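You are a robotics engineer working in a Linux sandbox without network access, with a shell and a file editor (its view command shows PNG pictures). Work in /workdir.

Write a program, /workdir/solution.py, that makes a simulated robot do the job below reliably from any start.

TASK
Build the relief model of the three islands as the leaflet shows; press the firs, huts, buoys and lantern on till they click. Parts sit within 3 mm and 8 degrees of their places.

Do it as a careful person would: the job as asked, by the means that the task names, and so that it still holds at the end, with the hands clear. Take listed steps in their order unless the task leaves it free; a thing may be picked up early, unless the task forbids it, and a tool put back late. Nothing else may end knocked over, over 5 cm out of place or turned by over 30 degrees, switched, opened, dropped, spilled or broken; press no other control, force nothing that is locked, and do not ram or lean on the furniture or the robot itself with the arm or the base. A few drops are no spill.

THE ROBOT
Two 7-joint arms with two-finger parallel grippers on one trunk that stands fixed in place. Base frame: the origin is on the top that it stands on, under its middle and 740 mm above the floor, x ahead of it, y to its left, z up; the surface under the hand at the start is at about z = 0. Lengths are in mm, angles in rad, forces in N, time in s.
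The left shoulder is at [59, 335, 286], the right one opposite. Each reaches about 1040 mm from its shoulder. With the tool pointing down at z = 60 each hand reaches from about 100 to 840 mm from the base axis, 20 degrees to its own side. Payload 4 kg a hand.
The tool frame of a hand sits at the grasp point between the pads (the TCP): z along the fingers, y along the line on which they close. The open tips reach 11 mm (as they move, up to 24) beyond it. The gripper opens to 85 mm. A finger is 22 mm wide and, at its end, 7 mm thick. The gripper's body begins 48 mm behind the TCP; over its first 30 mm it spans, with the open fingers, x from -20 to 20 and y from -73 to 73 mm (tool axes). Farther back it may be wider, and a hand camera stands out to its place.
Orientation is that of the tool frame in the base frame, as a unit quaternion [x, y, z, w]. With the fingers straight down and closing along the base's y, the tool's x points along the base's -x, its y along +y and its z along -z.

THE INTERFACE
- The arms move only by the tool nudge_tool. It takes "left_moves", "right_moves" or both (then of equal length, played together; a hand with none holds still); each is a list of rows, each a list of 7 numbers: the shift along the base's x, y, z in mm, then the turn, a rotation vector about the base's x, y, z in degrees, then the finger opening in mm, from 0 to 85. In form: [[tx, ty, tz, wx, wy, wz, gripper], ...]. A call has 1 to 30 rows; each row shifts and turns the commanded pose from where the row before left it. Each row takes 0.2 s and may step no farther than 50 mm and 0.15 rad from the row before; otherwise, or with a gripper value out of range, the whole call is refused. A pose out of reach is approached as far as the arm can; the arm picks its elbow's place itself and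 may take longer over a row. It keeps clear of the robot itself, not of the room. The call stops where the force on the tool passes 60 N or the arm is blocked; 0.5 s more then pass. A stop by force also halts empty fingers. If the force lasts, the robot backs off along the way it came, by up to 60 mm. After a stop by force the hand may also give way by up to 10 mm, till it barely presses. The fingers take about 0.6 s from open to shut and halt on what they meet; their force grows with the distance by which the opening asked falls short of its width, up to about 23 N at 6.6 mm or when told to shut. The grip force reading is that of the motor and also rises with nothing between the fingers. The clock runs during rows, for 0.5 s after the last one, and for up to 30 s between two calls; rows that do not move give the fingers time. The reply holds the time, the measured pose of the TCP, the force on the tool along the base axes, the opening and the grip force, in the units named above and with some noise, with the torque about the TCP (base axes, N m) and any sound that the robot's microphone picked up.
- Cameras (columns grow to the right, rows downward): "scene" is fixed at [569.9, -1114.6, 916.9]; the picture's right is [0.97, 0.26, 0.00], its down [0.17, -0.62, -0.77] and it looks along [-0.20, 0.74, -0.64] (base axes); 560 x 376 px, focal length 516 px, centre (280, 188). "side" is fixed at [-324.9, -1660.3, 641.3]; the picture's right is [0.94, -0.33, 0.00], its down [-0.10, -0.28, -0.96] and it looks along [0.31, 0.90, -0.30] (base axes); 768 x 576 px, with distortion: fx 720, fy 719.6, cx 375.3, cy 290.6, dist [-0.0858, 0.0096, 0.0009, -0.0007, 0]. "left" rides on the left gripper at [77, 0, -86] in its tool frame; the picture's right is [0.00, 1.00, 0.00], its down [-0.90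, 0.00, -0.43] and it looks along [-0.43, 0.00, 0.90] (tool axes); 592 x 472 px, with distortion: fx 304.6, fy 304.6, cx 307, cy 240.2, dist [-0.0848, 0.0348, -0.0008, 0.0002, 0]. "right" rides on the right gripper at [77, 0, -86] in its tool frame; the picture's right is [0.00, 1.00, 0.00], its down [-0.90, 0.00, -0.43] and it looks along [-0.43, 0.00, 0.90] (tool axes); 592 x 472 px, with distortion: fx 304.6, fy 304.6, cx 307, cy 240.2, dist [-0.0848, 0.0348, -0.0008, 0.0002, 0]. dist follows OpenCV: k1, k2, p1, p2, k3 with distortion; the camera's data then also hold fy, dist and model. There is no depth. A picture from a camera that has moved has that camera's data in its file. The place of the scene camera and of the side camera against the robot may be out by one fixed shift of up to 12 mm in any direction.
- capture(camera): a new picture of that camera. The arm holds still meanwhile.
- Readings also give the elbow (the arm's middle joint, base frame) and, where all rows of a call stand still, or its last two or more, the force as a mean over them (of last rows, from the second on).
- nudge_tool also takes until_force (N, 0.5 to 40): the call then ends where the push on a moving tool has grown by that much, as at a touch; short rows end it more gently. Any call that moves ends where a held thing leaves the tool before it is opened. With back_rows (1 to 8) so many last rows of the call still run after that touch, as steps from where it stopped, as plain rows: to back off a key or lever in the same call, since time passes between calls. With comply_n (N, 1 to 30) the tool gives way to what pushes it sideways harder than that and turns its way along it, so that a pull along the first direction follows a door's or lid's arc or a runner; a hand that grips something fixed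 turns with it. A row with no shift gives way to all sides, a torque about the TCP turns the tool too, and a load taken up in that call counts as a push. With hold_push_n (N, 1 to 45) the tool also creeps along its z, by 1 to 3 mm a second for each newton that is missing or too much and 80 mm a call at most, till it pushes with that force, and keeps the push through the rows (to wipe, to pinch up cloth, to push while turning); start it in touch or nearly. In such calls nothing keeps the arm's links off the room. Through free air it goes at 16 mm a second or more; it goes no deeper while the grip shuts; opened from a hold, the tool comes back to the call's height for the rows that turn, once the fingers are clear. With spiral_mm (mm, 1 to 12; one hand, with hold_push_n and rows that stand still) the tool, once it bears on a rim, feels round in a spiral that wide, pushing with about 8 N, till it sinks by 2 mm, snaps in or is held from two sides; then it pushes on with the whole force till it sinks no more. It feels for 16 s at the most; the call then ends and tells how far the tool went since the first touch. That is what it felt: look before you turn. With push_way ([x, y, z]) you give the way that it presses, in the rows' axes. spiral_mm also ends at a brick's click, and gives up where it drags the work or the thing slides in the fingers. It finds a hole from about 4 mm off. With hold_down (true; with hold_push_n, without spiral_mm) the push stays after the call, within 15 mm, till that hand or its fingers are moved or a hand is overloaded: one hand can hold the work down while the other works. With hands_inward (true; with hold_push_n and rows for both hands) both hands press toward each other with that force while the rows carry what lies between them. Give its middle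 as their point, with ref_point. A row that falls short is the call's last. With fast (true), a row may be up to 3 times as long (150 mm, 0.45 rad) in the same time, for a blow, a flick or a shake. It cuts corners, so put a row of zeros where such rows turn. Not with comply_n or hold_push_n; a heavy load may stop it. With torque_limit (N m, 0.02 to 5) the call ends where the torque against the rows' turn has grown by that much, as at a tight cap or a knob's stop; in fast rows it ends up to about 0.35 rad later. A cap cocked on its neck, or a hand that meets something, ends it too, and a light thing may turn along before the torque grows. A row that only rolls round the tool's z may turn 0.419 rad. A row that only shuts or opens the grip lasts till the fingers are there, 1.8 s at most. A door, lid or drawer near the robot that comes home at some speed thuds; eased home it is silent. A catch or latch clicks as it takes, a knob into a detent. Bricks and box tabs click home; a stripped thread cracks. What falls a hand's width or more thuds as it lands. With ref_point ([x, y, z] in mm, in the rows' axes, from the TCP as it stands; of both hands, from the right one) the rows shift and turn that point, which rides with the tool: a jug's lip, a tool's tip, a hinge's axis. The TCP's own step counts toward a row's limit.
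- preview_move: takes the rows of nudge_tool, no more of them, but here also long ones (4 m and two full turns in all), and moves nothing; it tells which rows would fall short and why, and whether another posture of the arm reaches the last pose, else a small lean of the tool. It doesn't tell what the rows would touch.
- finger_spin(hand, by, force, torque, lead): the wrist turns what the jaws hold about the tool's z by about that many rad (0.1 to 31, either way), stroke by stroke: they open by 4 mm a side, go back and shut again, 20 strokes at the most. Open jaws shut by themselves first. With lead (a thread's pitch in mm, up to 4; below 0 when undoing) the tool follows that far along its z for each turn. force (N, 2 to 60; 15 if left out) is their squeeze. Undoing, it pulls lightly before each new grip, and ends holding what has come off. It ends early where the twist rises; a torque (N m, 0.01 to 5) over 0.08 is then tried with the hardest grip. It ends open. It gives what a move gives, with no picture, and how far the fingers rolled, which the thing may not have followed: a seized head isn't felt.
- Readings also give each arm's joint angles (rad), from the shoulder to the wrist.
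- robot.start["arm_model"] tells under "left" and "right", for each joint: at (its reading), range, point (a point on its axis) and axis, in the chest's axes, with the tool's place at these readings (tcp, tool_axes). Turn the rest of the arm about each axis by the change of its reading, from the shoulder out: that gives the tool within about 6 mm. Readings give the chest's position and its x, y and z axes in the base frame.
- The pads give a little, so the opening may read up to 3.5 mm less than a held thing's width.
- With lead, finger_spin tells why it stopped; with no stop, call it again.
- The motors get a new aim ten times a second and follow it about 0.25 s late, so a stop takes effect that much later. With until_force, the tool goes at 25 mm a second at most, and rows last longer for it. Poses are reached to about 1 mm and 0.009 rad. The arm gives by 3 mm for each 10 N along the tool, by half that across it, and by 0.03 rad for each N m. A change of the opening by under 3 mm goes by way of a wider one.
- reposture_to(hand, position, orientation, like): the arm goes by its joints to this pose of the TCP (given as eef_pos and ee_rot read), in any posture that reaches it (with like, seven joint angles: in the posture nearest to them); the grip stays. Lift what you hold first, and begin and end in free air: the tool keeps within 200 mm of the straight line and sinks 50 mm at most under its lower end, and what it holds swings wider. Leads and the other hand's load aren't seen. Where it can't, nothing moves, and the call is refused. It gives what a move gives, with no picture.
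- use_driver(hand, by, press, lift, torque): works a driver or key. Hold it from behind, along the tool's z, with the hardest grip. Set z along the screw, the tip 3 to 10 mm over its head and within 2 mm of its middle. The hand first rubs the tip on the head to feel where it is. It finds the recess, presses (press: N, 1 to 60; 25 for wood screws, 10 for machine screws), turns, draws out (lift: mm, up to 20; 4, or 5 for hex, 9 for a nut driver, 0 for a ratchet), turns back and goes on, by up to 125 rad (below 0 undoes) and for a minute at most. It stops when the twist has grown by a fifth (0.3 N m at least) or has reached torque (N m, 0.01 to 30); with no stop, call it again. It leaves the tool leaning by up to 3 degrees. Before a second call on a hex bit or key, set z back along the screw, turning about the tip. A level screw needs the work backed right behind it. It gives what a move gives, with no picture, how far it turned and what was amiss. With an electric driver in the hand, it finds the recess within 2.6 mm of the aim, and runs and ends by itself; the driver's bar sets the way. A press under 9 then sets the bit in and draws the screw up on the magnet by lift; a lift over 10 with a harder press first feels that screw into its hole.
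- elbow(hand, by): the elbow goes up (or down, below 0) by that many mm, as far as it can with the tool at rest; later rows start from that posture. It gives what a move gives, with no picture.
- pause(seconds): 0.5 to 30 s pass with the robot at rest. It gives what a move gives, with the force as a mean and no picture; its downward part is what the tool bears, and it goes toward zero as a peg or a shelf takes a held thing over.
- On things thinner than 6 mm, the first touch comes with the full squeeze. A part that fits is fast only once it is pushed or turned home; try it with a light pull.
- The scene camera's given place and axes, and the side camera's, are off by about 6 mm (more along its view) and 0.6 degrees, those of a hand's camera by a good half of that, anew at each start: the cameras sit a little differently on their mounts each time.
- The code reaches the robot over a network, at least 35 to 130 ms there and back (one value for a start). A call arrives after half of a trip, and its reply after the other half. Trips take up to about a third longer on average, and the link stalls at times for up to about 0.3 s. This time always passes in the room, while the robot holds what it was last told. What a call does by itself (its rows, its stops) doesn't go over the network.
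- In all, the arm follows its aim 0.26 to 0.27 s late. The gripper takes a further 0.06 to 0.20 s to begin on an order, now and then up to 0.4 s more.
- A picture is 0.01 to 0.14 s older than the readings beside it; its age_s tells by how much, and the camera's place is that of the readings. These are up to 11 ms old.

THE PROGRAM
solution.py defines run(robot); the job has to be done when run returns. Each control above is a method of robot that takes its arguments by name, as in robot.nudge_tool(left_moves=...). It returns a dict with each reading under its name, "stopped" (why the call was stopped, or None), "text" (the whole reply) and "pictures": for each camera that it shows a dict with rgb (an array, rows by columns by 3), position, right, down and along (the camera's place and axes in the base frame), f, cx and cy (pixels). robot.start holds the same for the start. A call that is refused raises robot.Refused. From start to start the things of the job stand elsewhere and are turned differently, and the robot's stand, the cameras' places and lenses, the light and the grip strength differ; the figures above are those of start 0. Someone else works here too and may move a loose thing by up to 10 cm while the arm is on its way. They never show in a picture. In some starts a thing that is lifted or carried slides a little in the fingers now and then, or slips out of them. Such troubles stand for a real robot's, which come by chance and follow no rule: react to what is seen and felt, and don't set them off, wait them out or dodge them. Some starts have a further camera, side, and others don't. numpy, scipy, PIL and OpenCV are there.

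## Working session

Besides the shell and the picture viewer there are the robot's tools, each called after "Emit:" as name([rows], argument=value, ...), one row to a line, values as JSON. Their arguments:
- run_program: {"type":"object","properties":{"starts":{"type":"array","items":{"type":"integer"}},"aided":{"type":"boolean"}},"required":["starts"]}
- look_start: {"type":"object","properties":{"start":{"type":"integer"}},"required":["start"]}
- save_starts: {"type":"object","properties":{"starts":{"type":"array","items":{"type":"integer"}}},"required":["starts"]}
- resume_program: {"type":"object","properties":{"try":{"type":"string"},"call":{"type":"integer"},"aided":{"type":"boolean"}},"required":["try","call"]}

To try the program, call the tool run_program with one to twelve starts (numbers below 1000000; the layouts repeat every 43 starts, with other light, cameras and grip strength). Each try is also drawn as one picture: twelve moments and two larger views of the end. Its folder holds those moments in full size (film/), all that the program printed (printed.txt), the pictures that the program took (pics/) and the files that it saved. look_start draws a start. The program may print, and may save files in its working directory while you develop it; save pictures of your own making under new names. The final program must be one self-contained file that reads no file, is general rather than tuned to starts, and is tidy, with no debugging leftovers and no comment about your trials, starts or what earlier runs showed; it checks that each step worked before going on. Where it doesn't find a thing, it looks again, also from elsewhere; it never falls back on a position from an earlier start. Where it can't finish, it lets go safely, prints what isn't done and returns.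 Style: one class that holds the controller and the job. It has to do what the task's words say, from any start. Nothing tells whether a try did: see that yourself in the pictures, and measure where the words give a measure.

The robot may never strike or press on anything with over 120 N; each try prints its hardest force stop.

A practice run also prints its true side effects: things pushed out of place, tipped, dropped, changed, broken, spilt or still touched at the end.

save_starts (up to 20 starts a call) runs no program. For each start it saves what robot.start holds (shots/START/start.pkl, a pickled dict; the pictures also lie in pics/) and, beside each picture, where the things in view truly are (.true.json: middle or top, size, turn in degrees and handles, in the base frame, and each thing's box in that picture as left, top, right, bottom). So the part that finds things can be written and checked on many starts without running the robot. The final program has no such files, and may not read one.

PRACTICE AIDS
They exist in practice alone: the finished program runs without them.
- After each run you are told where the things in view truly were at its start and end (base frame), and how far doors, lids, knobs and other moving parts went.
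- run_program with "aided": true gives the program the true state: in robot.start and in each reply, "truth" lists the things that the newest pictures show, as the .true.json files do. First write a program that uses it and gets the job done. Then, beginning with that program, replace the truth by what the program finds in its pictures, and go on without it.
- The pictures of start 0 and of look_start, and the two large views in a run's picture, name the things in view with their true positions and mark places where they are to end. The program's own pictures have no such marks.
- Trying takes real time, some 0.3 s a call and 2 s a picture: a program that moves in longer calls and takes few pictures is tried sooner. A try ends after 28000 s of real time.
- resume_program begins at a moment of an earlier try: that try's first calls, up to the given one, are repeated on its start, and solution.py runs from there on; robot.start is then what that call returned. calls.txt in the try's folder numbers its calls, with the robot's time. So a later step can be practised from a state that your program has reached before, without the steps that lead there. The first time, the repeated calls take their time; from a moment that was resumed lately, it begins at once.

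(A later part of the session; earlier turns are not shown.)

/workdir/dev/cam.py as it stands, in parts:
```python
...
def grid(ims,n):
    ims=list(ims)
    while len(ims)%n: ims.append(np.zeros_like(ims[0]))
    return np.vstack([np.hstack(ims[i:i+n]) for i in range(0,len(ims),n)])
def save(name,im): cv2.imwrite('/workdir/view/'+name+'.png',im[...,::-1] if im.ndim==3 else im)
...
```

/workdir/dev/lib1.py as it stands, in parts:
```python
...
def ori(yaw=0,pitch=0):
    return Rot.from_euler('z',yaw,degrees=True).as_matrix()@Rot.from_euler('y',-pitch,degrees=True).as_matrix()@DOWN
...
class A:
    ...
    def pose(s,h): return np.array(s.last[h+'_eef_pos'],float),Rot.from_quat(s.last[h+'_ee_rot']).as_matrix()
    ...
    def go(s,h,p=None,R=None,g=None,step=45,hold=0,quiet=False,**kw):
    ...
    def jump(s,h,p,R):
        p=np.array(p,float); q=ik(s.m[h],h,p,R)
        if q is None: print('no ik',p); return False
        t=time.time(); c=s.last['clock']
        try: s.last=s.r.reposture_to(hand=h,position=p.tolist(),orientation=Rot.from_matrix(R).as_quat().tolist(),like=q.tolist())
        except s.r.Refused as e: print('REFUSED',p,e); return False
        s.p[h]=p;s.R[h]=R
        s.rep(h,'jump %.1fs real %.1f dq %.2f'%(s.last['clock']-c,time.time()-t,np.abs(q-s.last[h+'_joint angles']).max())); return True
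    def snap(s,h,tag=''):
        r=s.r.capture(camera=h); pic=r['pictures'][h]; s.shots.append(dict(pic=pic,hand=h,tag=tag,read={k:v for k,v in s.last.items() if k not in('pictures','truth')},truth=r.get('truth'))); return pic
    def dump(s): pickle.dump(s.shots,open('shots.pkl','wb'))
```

```bash
cd /workdir; cat > solution.py <<'E'
import sys
sys.path.insert(0,'/workdir/dev')
from lib1 import *
O=pickle.load(open('/workdir/dev/outl.pkl','rb'))
def r2(a): a=np.radians(a); return np.array([[np.cos(a),-np.sin(a)],[np.sin(a),np.cos(a)]])
def run(robot):
    a=A(robot)
    a.go('left',[62,620,350],quiet=True)
    h='right'
    B=lambda p: np.array([295,-132])+r2(-91)@np.array(p)
    def tip(w): return 11+np.sqrt(57.15**2-(w/2-5.4)**2)-43.5
    def sync(): a.p[h]=a.pose(h)[0]
    def touch(z,f=5,step=4):
        p=a.p[h].copy(); p[2]=z
        a.go(h,p,step=step,until_force=f)
        if a.last['stopped']: sync()
    # touch table with closed fingers
    a.jump(h,[380,-560,60],ori(90)); a.go(h,g=0,hold=3); touch(15); a.go(h,hold=3); a.go(h,[380,-560,80],g=52,hold=3); touch(10); a.go(h,hold=3);a.go(h,[380,-560,120])
    def layer(n,c,th,dest,dth,z0,flip,off=(0,0)):
        o=O[n]; bc=(o.min(0)+o.max(0))/2; org=np.array(c)-r2(th)@bc; w=np.ptp(o[:,1])
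        g=org+r2(th)@np.array([0,bc[1]]); z=tip(w)+2
        a.go(h,g=w+16,quiet=True)
        a.jump(h,[*g,100],ori(th+flip)); a.snap(h,'hover '+n)
        a.go(h,[*g,z+20],quiet=True); touch(z); a.snap(h,'down '+n)
        a.go(h,g=0,hold=2); a.snap(h,'grip '+n)
        a.go(h,[*g,140]); a.snap(h,'lift '+n)
        d=B(dest)+r2(dth-91)@np.array([0,bc[1]])+off
        a.jump(h,[*d,z+49+40],ori(dth-91+flip)); a.snap(h,'over40 '+n)
        a.go(h,[*d,z+49+5],step=8); a.snap(h,'over5 '+n)
        touch(z+z0-3,6)
        if a.p[h][2]>z+z0+5:
            a.snap(h,'stuck '+n)
            a.go(h,hold=4,hold_push_n=10,spiral_mm=4); sync()
            touch(z+z0-3,8)
        a.go(h,hold=3); a.snap(h,'seat '+n)
        a.go(h,g=w+14,hold=2)
        a.go(h,[*d,150]); a.snap(h,'done '+n)
    oc=(np.array([-86.97,-47.21])+[-47.32,-52.82])/2
    layer('ovasan',(456,53),-84,oc,-8,18,180)
    layer('ovamea',(446,-487),-140,oc,-8,29,180,(2,1.5))
    def small(n,c,w,dest,top,z0,yaw,yaw2):
        z=tip(w)+2
        a.go(h,g=w+16,quiet=True)
        a.jump(h,[*c,100],ori(yaw)); a.snap(h,'hover '+n)
        a.go(h,[*c,z+25],quiet=True); touch(z); a.snap(h,'down '+n)
        a.go(h,g=0,hold=2); a.snap(h,'grip '+n)
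        a.go(h,[*c,160]); a.snap(h,'lift '+n)
        d=B(dest)
        a.jump(h,[*d,z+top+40],ori(yaw2)); a.snap(h,'over40 '+n)
        a.go(h,[*d,z+top+5],step=8); a.snap(h,'over5 '+n)
        touch(z+z0-3,3); a.go(h,hold=3); a.snap(h,'touch '+n)
        for i in range(9):
            a.go(h,a.p[h]-[0,0,1.5],hold=3)
            if a.last['right_mean force'][2]>30: break
        a.snap(h,'seat '+n)
        a.go(h,g=w+14,hold=2)
        a.go(h,[*d,150]); a.snap(h,'done '+n)
    small('rbuoy',(200.6,-554),15.6,(35.96,-17.7),27,18,120,180)
    small('hut',(520,-374),25,(-86.97,-47.21),49,40,100,180)
    a.dump()
E
```

```text
(no output)
```

Emit:
run_program(starts=[0])

```text
start 0: the program ran to its end; ended at 167 s after 115 calls; force stops 0; side effects: none; picture: runs/008_start0/film.png
truly, at the start (base frame, mm): blue sea board middle [295.0, -132.0, 52.0], turned -91.0 degrees; long sand layer middle [247.0, -394.0, 6.0], turned -85.0 degrees; long meadow layer middle [457.0, -125.0, 6.0], turned -87.0 degrees; long forest layer middle [133.0, 38.0, 6.0], turned -138.0 degrees; long hilltop layer middle [412.0, 180.0, 6.0], turned -4.0 degrees; round sand layer middle [286.0, 107.0, 6.0], turned -150.0 degrees; round meadow layer middle [88.0, -206.0, 6.0], turned -112.0 degrees; round rock layer middle [451.0, -293.0, 6.0], turned -77.0 degrees; oval sand layer middle [456.0, 53.0, 6.0], turned -84.0 degrees; oval meadow layer middle [446.0, -487.0, 6.0], turned -140.0 degrees; lighthouse tower middle [138.0, -370.0, 22.0], turned -104.0 degrees; orange model boat middle [306.0, 299.0, 10.0], turned 165.0 degrees; purple model boat middle [86.0, 160.0, 10.0], turned -105.0 degrees; model fir middle [332.0, -450.0, 19.0], turned -133.0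 degrees; model fir middle [211.0, 235.0, 19.0], turned -165.0 degrees; model fir middle [355.0, -382.0, 19.0], turned 135.0 degrees
truly, at the end (base frame, mm): blue sea board middle [294.0, -133.0, 52.0], turned -91.0 degrees; long sand layer middle [247.0, -394.0, 6.0], turned -85.0 degrees; long meadow layer middle [457.0, -125.0, 6.0], turned -87.0 degrees; long forest layer middle [133.0, 38.0, 6.0], turned -138.0 degrees; long hilltop layer middle [412.0, 180.0, 6.0], turned -4.0 degrees; round sand layer middle [286.0, 107.0, 6.0], turned -150.0 degrees; round meadow layer middle [88.0, -206.0, 6.0], turned -112.0 degrees; round rock layer middle [451.0, -293.0, 6.0], turned -77.0 degrees; oval sand layer middle [246.0, -64.0, 24.0], turned -99.0 degrees; oval meadow layer middle [246.0, -65.0, 35.0], turned -99.0 degrees; lighthouse tower middle [138.0, -370.0, 22.0], turned -104.0 degrees; orange model boat middle [306.0, 299.0, 10.0], turned 165.0 degrees; purple model boat middle [86.0, 160.0, 10.0], turned -105.0 degrees; model fir middle [332.0, -450.0, 19.0], turned -133.0 degrees; model fir middle [211.0, 235.0, 19.0], turned -165.0 degrees; model fir middle [355.0, -382.0, 19.0], turned 135.0 degrees
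-0.03] w 41.1 0.0 
 r 141.2 at [ 519.3 -372.6   25.7] err [-0.7   1.4  -0.51] [1.29 1.53 2.43] F [-0.07, 0.12, 0.39] M [0.01, -0.02, -0.01] w 26.0 22.6 
 r 142.5 at [ 518.9 -370.2  159.7] err [-1.1  3.8 -0.3] [1.04 4.35 2.43] F [0.0, -0.2, 0.6] M [0.02, 0.01, -0.02] w 26.0 23.2 
jump 3.7s real 2.3 dq 0.02 r 146.2 at [248.9 -43.7 115. ] err [-0.42  0.52 -0.21] [-2.  2. -2.] F [-0.4, 0.2, -1.1] M [0.03, 0.01, 0.0] w 26.0 22.6 
 r 148.0 at [248.8 -45.6  80.1] err [-0.52 -1.38 -0.11] [-2.  2. -4.] F [-0.5, 0.0, -0.3] M [0.02, 0.01, -0.01] w 26.0 22.6 
 r 149.6 at [248.9 -45.1  72.2] err [-0.42 -0.88  8.99] [-2.  2. -4.] F [0.9, -0.5, 0.7] M [-0.02, 0.03, -0.02] w 26.0 22.9 stopped in row 4 (right hand): the force on the tool changed by as much as was asked; the commanded pose now lies on the row's line, as far along as the tool got stopped in row 4 (right hand): the force on the tool changed by as much as was asked; the commanded pose now lies on the row's line, as far along as the tool got
 r 151.0 at [249.4 -44.7  72.4] err [0.5 0.4 0.2] [-2.  2. -4.] F [-1.04, -0.31, 0.57] M [-0.01, 0.08, -0.01] w 26.0 23.0 
 r 152.6 at [249.2 -44.8  71.1] err [0.3 0.3 0.4] [-4.  2. -4.] F [-1.83, -0.8, 1.88] M [0.02, 0.06, -0.01] w 26.0 22.8 
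 r 154.0 at [249.3 -45.   69.9] err [0.4 0.1 0.7] [-4.  4. -4.] F [-2.71, -0.41, 0.94] M [-0.02, 0.06, -0.01] w 26.0 23.4 
 r 155.4 at [249.  -44.5  67.5] err [ 0.1  0.6 -0.2] [-4.  4. -4.] F [-2.27, -1.29, 0.52] M [-0.04, 0.06, 0.02] w 26.0 23.0 
 r 156.8 at [248.9 -44.5  66.7] err [0.  0.6 0.5] [-4.  4. -4.] F [-2.35, -2.0, 2.15] M [-0.02, 0.05, 0.0] w 26.0 22.8 
 r 158.3 at [248.5 -44.9  65.9] err [-0.4  0.2  1.2] [-6.  2. -6.] F [-3.65, -3.12, 5.77] M [-0.05, -0.01, -0.03] w 26.0 22.9  heard: snap
 r 159.7 at [248.4 -44.9  65.9] err [-0.5  0.2  2.7] [-6.  4. -6.] F [-3.04, -3.07, 6.15] M [-0.06, 0.04, 0.0] w 26.0 22.7 
 r 161.1 at [248.4 -44.9  65.9] err [-0.5  0.2  4.2] [-6.  2. -6.] F [-3.13, -3.7, 9.65] M [-0.1, 0.03, 0.0] w 26.0 22.9 
 r 162.6 at [248.4 -44.9  65.8] err [-0.5  0.2  5.6] [-6.  2. -6.] F [-3.61, -4.83, 13.63] M [-0.07, -0.01, -0.07] w 26.0 22.7 
 r 164.0 at [248.6 -44.9  64.3] err [-0.3  0.2  5.6] [-4.  2. -6.] F [-3.56, -5.02, 14.1] M [-0.02, 0.0, -0.01] w 26.0 22.2 
 r 166.0 at [248.5 -45.   64.2] err [-0.4  0.1  5.5] [-2.  0. -6.] F [-0.27, -0.1, -0.09] M [0.01, 0.0, -0.02] w 39.2 0.0 
 r 167.2 at [249.3 -44.9 151.6] err [-0.02 -0.68  1.6 ] [-0. -2. -6.] F [0.2, -0.4, -0.7] M [-0.02, -0.01, 0.01] w 39.2 0.2
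```

```bash
cd /workdir; sed -e 's/the commanded pose now lies.*//' runs/008_start0/printed.txt | cut -c1-230 | head -75; cat > /tmp/a.py <<'E'
import sys; sys.path.insert(0,'/workdir/dev')
from cam import *
S=pickle.load(open('/workdir/runs/008_start0/shots.pkl','rb'))
ims=[]
for i,s in enumerate(S):
    im=s['pic']['rgb'].copy(); cv2.putText(im,'%d %s'%(i,s['tag']),(5,460),0,.7,(255,255,255),2); ims.append(im)
print([s['tag'] for s in S])
save('a',grid([ims[i] for i in (0,2,3,4,5,6,7,12,13)],3))
save('b',grid([ims[i] for i in range(len(ims)) if S[i]['tag'] in ('grip rbuoy','lift rbuoy','over40 rbuoy','over5 rbuoy','done rbuoy','lift hut','over40 hut','over5 hut','done hut')],3))
E
python3 /tmp/a.py
```

```text
jump 10.6s real 3.9 dq 0.03 r 15.0 at [ 380.1 -560.3   60.2] err [ 0.1 -0.3  0.2] [ 2.83 -0.    0.  ] F [-0.6, 0.4, 0.0] M [0.0, -0.03, 0.0] w 85.2 0.1 
 r 17.0 at [ 380.2 -560.3   60.1] err [ 0.2 -0.3  0.1] [ 2.83 -0.    0.  ] F [-0.11, 0.09, 0.13] M [0.01, 0.0, -0.01] w 0.1 19.3 
 r 20.0 at [ 380.  -559.5   23.7] err [0.  0.5 8.7] [ 2.83 -0.    0.  ] F [0.3, 0.4, 0.4] M [0.0, -0.03, 0.03] w 0.1 19.1 stopped in row 12 (right hand): the force on the tool changed by as much as was asked; 
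 r 21.5 at [ 380.  -559.5   23.8] err [0.  0.  0.1] [ 2.83 -0.    0.  ] F [-0.19, 0.12, 0.46] M [0.01, 0.0, 0.02] w 0.1 18.1 
 r 23.1 at [ 379.  -560.9   79.4] err [-1.  -0.9 -0.6] [-2.83  0.    0.  ] F [-0.02, 0.18, 0.79] M [-0.02, 0.01, -0.02] w 51.7 0.1 
 r 27.1 at [ 379.8 -561.4   20.9] err [-0.2 -1.4 10.9] [-2.83  0.    0.  ] F [-0.2, 0.1, 0.8] M [0.03, -0.01, -0.05] w 51.7 0.1 stopped in row 17 (right hand): the force on the tool changed by as much as was asked; 
 r 28.5 at [ 379.8 -561.4   20.9] err [0. 0. 0.] [-2.83  0.    0.  ] F [0.05, 0.14, 0.19] M [0.0, -0.01, -0.01] w 51.7 0.1 
 r 29.8 at [ 377.7 -556.6  121.6] err [-2.3  3.4  1.6] [-4.24 -1.41  0.  ] F [0.2, 0.0, -0.5] M [0.01, -0.01, 0.02] w 51.7 0.1 
jump 4.7s real 1.8 dq 0.05 r 35.5 at [455.9  52.3 100.2] err [-0.19  0.14  0.2 ] [2.83 0.15 0.  ] F [-0.5, 0.7, 0.1] M [-0.02, 0.02, 0.01] w 68.9 0.0 
 r 38.3 at [456.1  52.2  23.1] err [0.01 0.04 0.3 ] [ 1.19  4.31 -1.49] F [0.3, 0.0, 0.2] M [0.01, 0.02, -0.01] w 68.9 0.0 
 r 40.0 at [457.2  52.5  24. ] err [1.11 0.34 1.2 ] [ 2.82  0.15 -1.49] F [-0.21, 0.1, 0.14] M [-0.02, 0.0, 0.01] w 51.5 23.3 
 r 41.4 at [454.2  54.4 141.7] err [-1.89  2.24  1.7 ] [2.83 0.15 0.  ] F [-0.3, -0.2, -0.2] M [-0.02, -0.05, 0.02] w 51.5 22.6 
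jump 3.2s real 2.0 dq 0.02 r 44.6 at [246.4 -64.4 112. ] err [ 0.27 -0.41  0.2 ] [-4.12  1.74 -0.15] F [0.3, -0.5, -0.5] M [0.03, 0.01, -0.02] w 51.5 22.7 
 r 46.4 at [246.3 -64.1  76.4] err [ 0.17 -0.11 -0.4 ] [-5.42  3.26 -1.45] F [-1.1, -0.3, -0.7] M [0.03, -0.01, -0.01] w 51.5 22.1 
 r 48.1 at [246.2 -64.2  65.3] err [ 0.07 -0.21 27.5 ] [-2.82  0.22 -7.09] F [-0.6, -0.5, -0.4] M [-0.01, 0.01, -0.02] w 51.5 21.6 stopped in row 5 (right hand): the force on the tool changed by as much as was asked; 
 r 53.5 at [246.5 -64.1  40.7] err [  0.3   0.1 -24.6] [ -6.27  10.43 -27.06] F [-0.23, -0.63, 4.04] M [-0.01, -0.02, -0.02] w 51.2 22.6 stopped in row 5 (right hand): it sank and bears again, or is held from two sides; the comman
 r 54.6 at [246.5 -64.1  40.7] err [0.  0.  2.9] [ -6.27  10.43 -27.06] F [-0.5, 0.0, 0.7] M [-0.03, -0.02, -0.02] w 51.2 22.7 stopped in row 1 (right hand): the force on the tool changed by as much as was asked; 
 r 56.0 at [246.5 -64.1  40.7] err [0. 0. 0.] [ -6.27  10.43 -24.24] F [-0.03, 0.22, 0.21] M [-0.05, 0.01, -0.03] w 51.2 22.6 
 r 57.6 at [246.5 -64.1  40.7] err [0. 0. 0.] [ -6.27  10.43 -24.24] F [-0.09, 0.14, 0.21] M [-0.01, -0.04, -0.01] w 66.4 0.0 
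 r 58.8 at [247.1 -64.8 149.6] err [ 0.97 -0.81 -0.4 ] [ -3.68   7.38 -24.24] F [0.4, 0.8, 0.4] M [0.0, 0.02, -0.01] w 66.4 0.0 
jump 4.4s real 1.9 dq 0.04 r 64.4 at [ 446.1 -486.6   99.9] err [ 0.05  0.36 -0.1 ] [-3.25  3.07 -0.25] F [0.1, -0.1, -0.2] M [-0.03, 0.03, -0.01] w 55.6 0.0 
 r 67.2 at [ 445.2 -487.    24. ] err [-0.85 -0.04 -0.78] [-3.25  3.08  2.32] F [0.4, 0.5, -0.2] M [-0.01, 0.02, 0.0] w 55.6 0.0 
 r 68.7 at [ 445.5 -487.4   24.5] err [-0.55 -0.44 -0.28] [-5.13  2.39  2.32] F [0.28, -0.17, 0.04] M [0.04, 0.03, 0.0] w 38.7 22.9 
 r 70.2 at [ 445.1 -486.8  140.1] err [-0.95  0.16  0.1 ] [-2.56  1.2   2.32] F [-0.2, -0.8, -0.5] M [0.02, 0.02, -0.01] w 38.7 22.5 
jump 4.5s real 3.6 dq 0.01 r 74.7 at [248.4 -62.2 113.9] err [0.11 0.31 0.12] [-2.38  5.86 -1.45] F [0.3, 0.5, 0.4] M [0.01, 0.03, 0.0] w 38.7 22.9 
 r 76.5 at [248.3 -63.   78.3] err [ 0.01 -0.49 -0.48] [-1.52 -1.3  -1.45] F [-0.6, -0.7, 0.4] M [0.01, 0.0, -0.03] w 38.7 22.6 
 r 77.9 at [248.8 -62.   73.9] err [ 0.51  0.51 23.12] [-0.22 -2.82 -1.45] F [0.1, -0.3, 0.9] M [0.0, 0.01, 0.03] w 38.7 22.3 stopped in row 4 (right hand): the force on the tool changed by as much as was asked; 
 r 84.0 at [245.8 -64.7  53. ] err [ -3.   -2.7 -20.9] [-10.2   -3.45   1.37] F [-0.1, 0.11, 6.1] M [0.0, 0.0, -0.01] w 39.3 22.6 stopped in row 5 (right hand): it sank and bears again, or is held from two sides; the commanded pos
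 r 84.9 at [245.8 -64.6  52.9] err [0.   0.1  2.12] [-10.2   -3.45   1.37] F [0.1, -2.5, 5.9] M [0.0, 0.03, 0.02] w 39.3 22.5 
 r 86.3 at [245.8 -64.5  52.9] err [0.   0.2  2.12] [-10.2   -3.45   1.37] F [0.76, -2.42, 5.56] M [-0.01, 0.07, 0.03] w 39.3 22.9 
 r 88.3 at [245.7 -64.6  52.9] err [-0.1   0.1   2.12] [-10.42  -6.27   1.37] F [0.16, 0.14, -0.03] M [0.02, 0.0, 0.01] w 54.3 0.1 
 r 89.5 at [247.2 -62.6 149.9] err [-1.09 -0.09 -0.1 ] [-9.13 -7.8  -0.15] F [-0.3, -0.2, 0.7] M [-0.04, 0.02, 0.03] w 54.3 0.1 
jump 8.5s real 3.4 dq 0.04 r 99.4 at [ 200.2 -553.8  100.2] err [-0.4  0.2  0.2] [ 1.73 -1.   -4.49] F [0.3, -0.4, -0.7] M [0.0, -0.01, -0.03] w 31.2 0.0 
 r 102.6 at [ 200.9 -554.3   25.9] err [ 0.3 -0.3 -0.7] [ 1.73 -1.   -4.49] F [-0.3, -0.5, -0.4] M [0.02, 0.01, 0.0] w 31.2 0.1 
 r 104.4 at [ 201.  -554.2   25.8] err [ 0.4 -0.2 -0.8] [ 1.73 -1.   -4.49] F [0.01, -0.08, -0.03] M [0.01, 0.01, 0.01] w 15.6 22.9 
 r 105.7 at [ 201.4 -555.2  161.9] err [ 0.8 -1.2  1.9] [ 1.73 -1.   -4.49] F [-0.2, 0.1, -0.4] M [-0.04, 0.04, 0.01] w 15.6 23.1 
jump 5.3s real 4.9 dq 0.01 r 111.0 at [ 277.  -167.9   93.1] err [ 0.32 -0.25 -0.5 ] [-0. -2.  2.] F [-0.2, -0.4, 0.0] M [0.01, -0.01, -0.02] w 15.6 22.7 
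 r 112.7 at [ 276.2 -167.5   58.8] err [-0.48  0.15  0.2 ] [0. 0. 2.] F [0.8, -0.7, 0.4] M [-0.01, -0.03, 0.01] w 15.6 22.9 
 r 114.3 at [ 276.5 -166.8   49.8] err [-0.18  0.85  8.2 ] [-6. -2.  2.] F [-1.6, 1.0, 0.8] M [-0.22, -0.05, -0.02] w 15.6 22.9 stopped in row 4 (right hand): the force on the tool changed by as much as was asked; 
 r 115.8 at [ 276.6 -166.9   49.9] err [ 0.1 -0.1  0.1] [-6. -2.  2.] F [-1.53, 1.7, 0.96] M [-0.16, -0.02, -0.02] w 15.6 22.5 
 r 117.3 at [ 276.6 -166.9   49.8] err [ 0.1 -0.1  1.5] [-8. -4.  2.] F [-1.36, 1.39, 2.87] M [-0.2, -0.03, -0.03] w 15.6 23.3 
 r 118.7 at [ 276.6 -167.1   49.5] err [ 0.1 -0.3  2.7] [-10.  -4.   2.] F [-1.45, 0.93, 5.2] M [-0.41, -0.01, -0.02] w 15.6 23.2 
 r 120.2 at [ 276.6 -167.2   48.5] err [ 0.1 -0.4  3.2] [-16.  -6.   2.] F [-2.37, 2.3, 6.51] M [-0.59, -0.09, 0.01] w 15.6 22.4 
 r 121.6 at [ 276.5 -167.1   47.7] err [ 0.  -0.3  3.9] [-20.  -6.   2.] F [-2.75, 2.82, 7.58] M [-0.71, -0.08, -0.02] w 15.6 22.7 
 r 123.0 at [ 276.4 -167.2   47.1] err [-0.1 -0.4  4.8] [-24.  -6.   4.] F [-3.99, 4.17, 10.22] M [-0.87, -0.14, 0.01] w 15.6 22.4 
 r 124.4 at [ 276.4 -167.    45.8] err [-0.1 -0.2  5. ] [-28.  -8.   2.] F [-4.0, 3.91, 10.23] M [-1.08, -0.16, 0.04] w 15.6 22.8 
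 r 125.8 at [ 276.4 -166.7   44.4] err [-0.1  0.1  5.1] [-34. -10.   2.] F [-4.33, 3.67, 13.44] M [-1.21, -0.21, -0.01] w 15.6 23.2 
 r 127.3 at [ 276.4 -166.7   44.3] err [-0.1  0.1  6.5] [-34. -10.   2.] F [-3.89, 3.9, 13.21] M [-1.2, -0.17, -0.04] w 15.6 22.4 
 r 128.7 at [ 275.7 -167.8   42.6] err [-0.8 -1.   6.3] [-20. -18.  -8.] F [-3.76, 2.66, 15.0] M [-0.51, -0.25, -0.17] w 15.6 22.7  heard: snap
 r 130.9 at [ 275.7 -167.8   42.6] err [-0.8 -1.   6.3] [-20. -20. -10.] F [-0.48, 0.47, 0.23] M [-0.01, -0.05, -0.06] w 29.5 0.0  heard: pop
 r 132.1 at [ 279.7 -167.7  150.7] err [ 3.02 -0.05  0.7 ] [ 4. -2. -4.] F [-0.5, -0.4, -0.5] M [0.01, 0.02, 0.0] w 29.5 0.0 
jump 2.8s real 1.4 dq 0.03 r 136.1 at [ 519.9 -374.5   99.9] err [-0.1 -0.5 -0.1] [ 3.86  4.6  -0.38] F [0.5, 1.3, -0.6] M [0.01, 0.0, -0.02] w 41.1 0.0 
 r 139.4 at [ 518.9 -372.6   25.2] err [-1.1   1.4  -1.01] [1.04 4.35 2.43] F [-1.0, -1.1, 0.1] M [0.02, 0.01, -0.03] w 41.1 0.0 
 r 141.2 at [ 519.3 -372.6   25.7] err [-0.7   1.4  -0.51] [1.29 1.53 2.43] F [-0.07, 0.12, 0.39] M [0.01, -0.02, -0.01] w 26.0 22.6 
 r 142.5 at [ 518.9 -370.2  159.7] err [-1.1  3.8 -0.3] [1.04 4.35 2.43] F [0.0, -0.2, 0.6] M [0.02, 0.01, -0.02] w 26.0 23.2 
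jump 3.7s real 2.3 dq 0.02 r 146.2 at [248.9 -43.7 115. ] err [-0.42  0.52 -0.21] [-2.  2. -2.] F [-0.4, 0.2, -1.1] M [0.03, 0.01, 0.0] w 26.0 22.6 
 r 148.0 at [248.8 -45.6  80.1] err [-0.52 -1.38 -0.11] [-2.  2. -4.] F [-0.5, 0.0, -0.3] M [0.02, 0.01, -0.01] w 26.0 22.6 
 r 149.6 at [248.9 -45.1  72.2] err [-0.42 -0.88  8.99] [-2.  2. -4.] F [0.9, -0.5, 0.7] M [-0.02, 0.03, -0.02] w 26.0 22.9 stopped in row 4 (right hand): the force on the tool changed by as much as was asked; 
 r 151.0 at [249.4 -44.7  72.4] err [0.5 0.4 0.2] [-2.  2. -4.] F [-1.04, -0.31, 0.57] M [-0.01, 0.08, -0.01] w 26.0 23.0 
 r 152.6 at [249.2 -44.8  71.1] err [0.3 0.3 0.4] [-4.  2. -4.] F [-1.83, -0.8, 1.88] M [0.02, 0.06, -0.01] w 26.0 22.8 
 r 154.0 at [249.3 -45.   69.9] err [0.4 0.1 0.7] [-4.  4. -4.] F [-2.71, -0.41, 0.94] M [-0.02, 0.06, -0.01] w 26.0 23.4 
 r 155.4 at [249.  -44.5  67.5] err [ 0.1  0.6 -0.2] [-4.  4. -4.] F [-2.27, -1.29, 0.52] M [-0.04, 0.06, 0.02] w 26.0 23.0 
 r 156.8 at [248.9 -44.5  66.7] err [0.  0.6 0.5] [-4.  4. -4.] F [-2.35, -2.0, 2.15] M [-0.02, 0.05, 0.0] w 26.0 22.8 
 r 158.3 at [248.5 -44.9  65.9] err [-0.4  0.2  1.2] [-6.  2. -6.] F [-3.65, -3.12, 5.77] M [-0.05, -0.01, -0.03] w 26.0 22.9  heard: snap
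 r 159.7 at [248.4 -44.9  65.9] err [-0.5  0.2  2.7] [-6.  4. -6.] F [-3.04, -3.07, 6.15] M [-0.06, 0.04, 0.0] w 26.0 22.7 
 r 161.1 at [248.4 -44.9  65.9] err [-0.5  0.2  4.2] [-6.  2. -6.] F [-3.13, -3.7, 9.65] M [-0.1, 0.03, 0.0] w 26.0 22.9 
 r 162.6 at [248.4 -44.9  65.8] err [-0.5  0.2  5.6] [-6.  2. -6.] F [-3.61, -4.83, 13.63] M [-0.07, -0.01, -0.07] w 26.0 22.7 
 r 164.0 at [248.6 -44.9  64.3] err [-0.3  0.2  5.6] [-4.  2. -6.] F [-3.56, -5.02, 14.1] M [-0.02, 0.0, -0.01] w 26.0 22.2 
 r 166.0 at [248.5 -45.   64.2] err [-0.4  0.1  5.5] [-2.  0. -6.] F [-0.27, -0.1, -0.09] M [0.01, 0.0, -0.02] w 39.2 0.0 
 r 167.2 at [249.3 -44.9 151.6] err [-0.02 -0.68  1.6 ] [-0. -2. -6.] F [0.2, -0.4, -0.7] M [-0.02, -0.01, 0.01] w 39.2 0.2 
['hover ovasan', 'down ovasan', 'grip ovasan', 'lift ovasan', 'over40 ovasan', 'over5 ovasan', 'stuck ovasan', 'seat ovasan', 'done ovasan', 'hover ovamea', 'down ovamea', 'grip ovamea', 'lift ovamea', 'over40 ovamea', 'over5 ovamea', 'stuck ovamea', 'seat ovamea', 'done ovamea', 'hover rbuoy', 'down rbuoy', 'grip rbuoy', 'lift rbuoy', 'over40 rbuoy', 'over5 rbuoy', 'touch rbuoy', 'seat rbuoy', 'done rbuoy', 'hover hut', 'down hut', 'grip hut', 'lift hut', 'over40 hut', 'over5 hut', 'touch hut', 'seat hut', 'done hut']
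```

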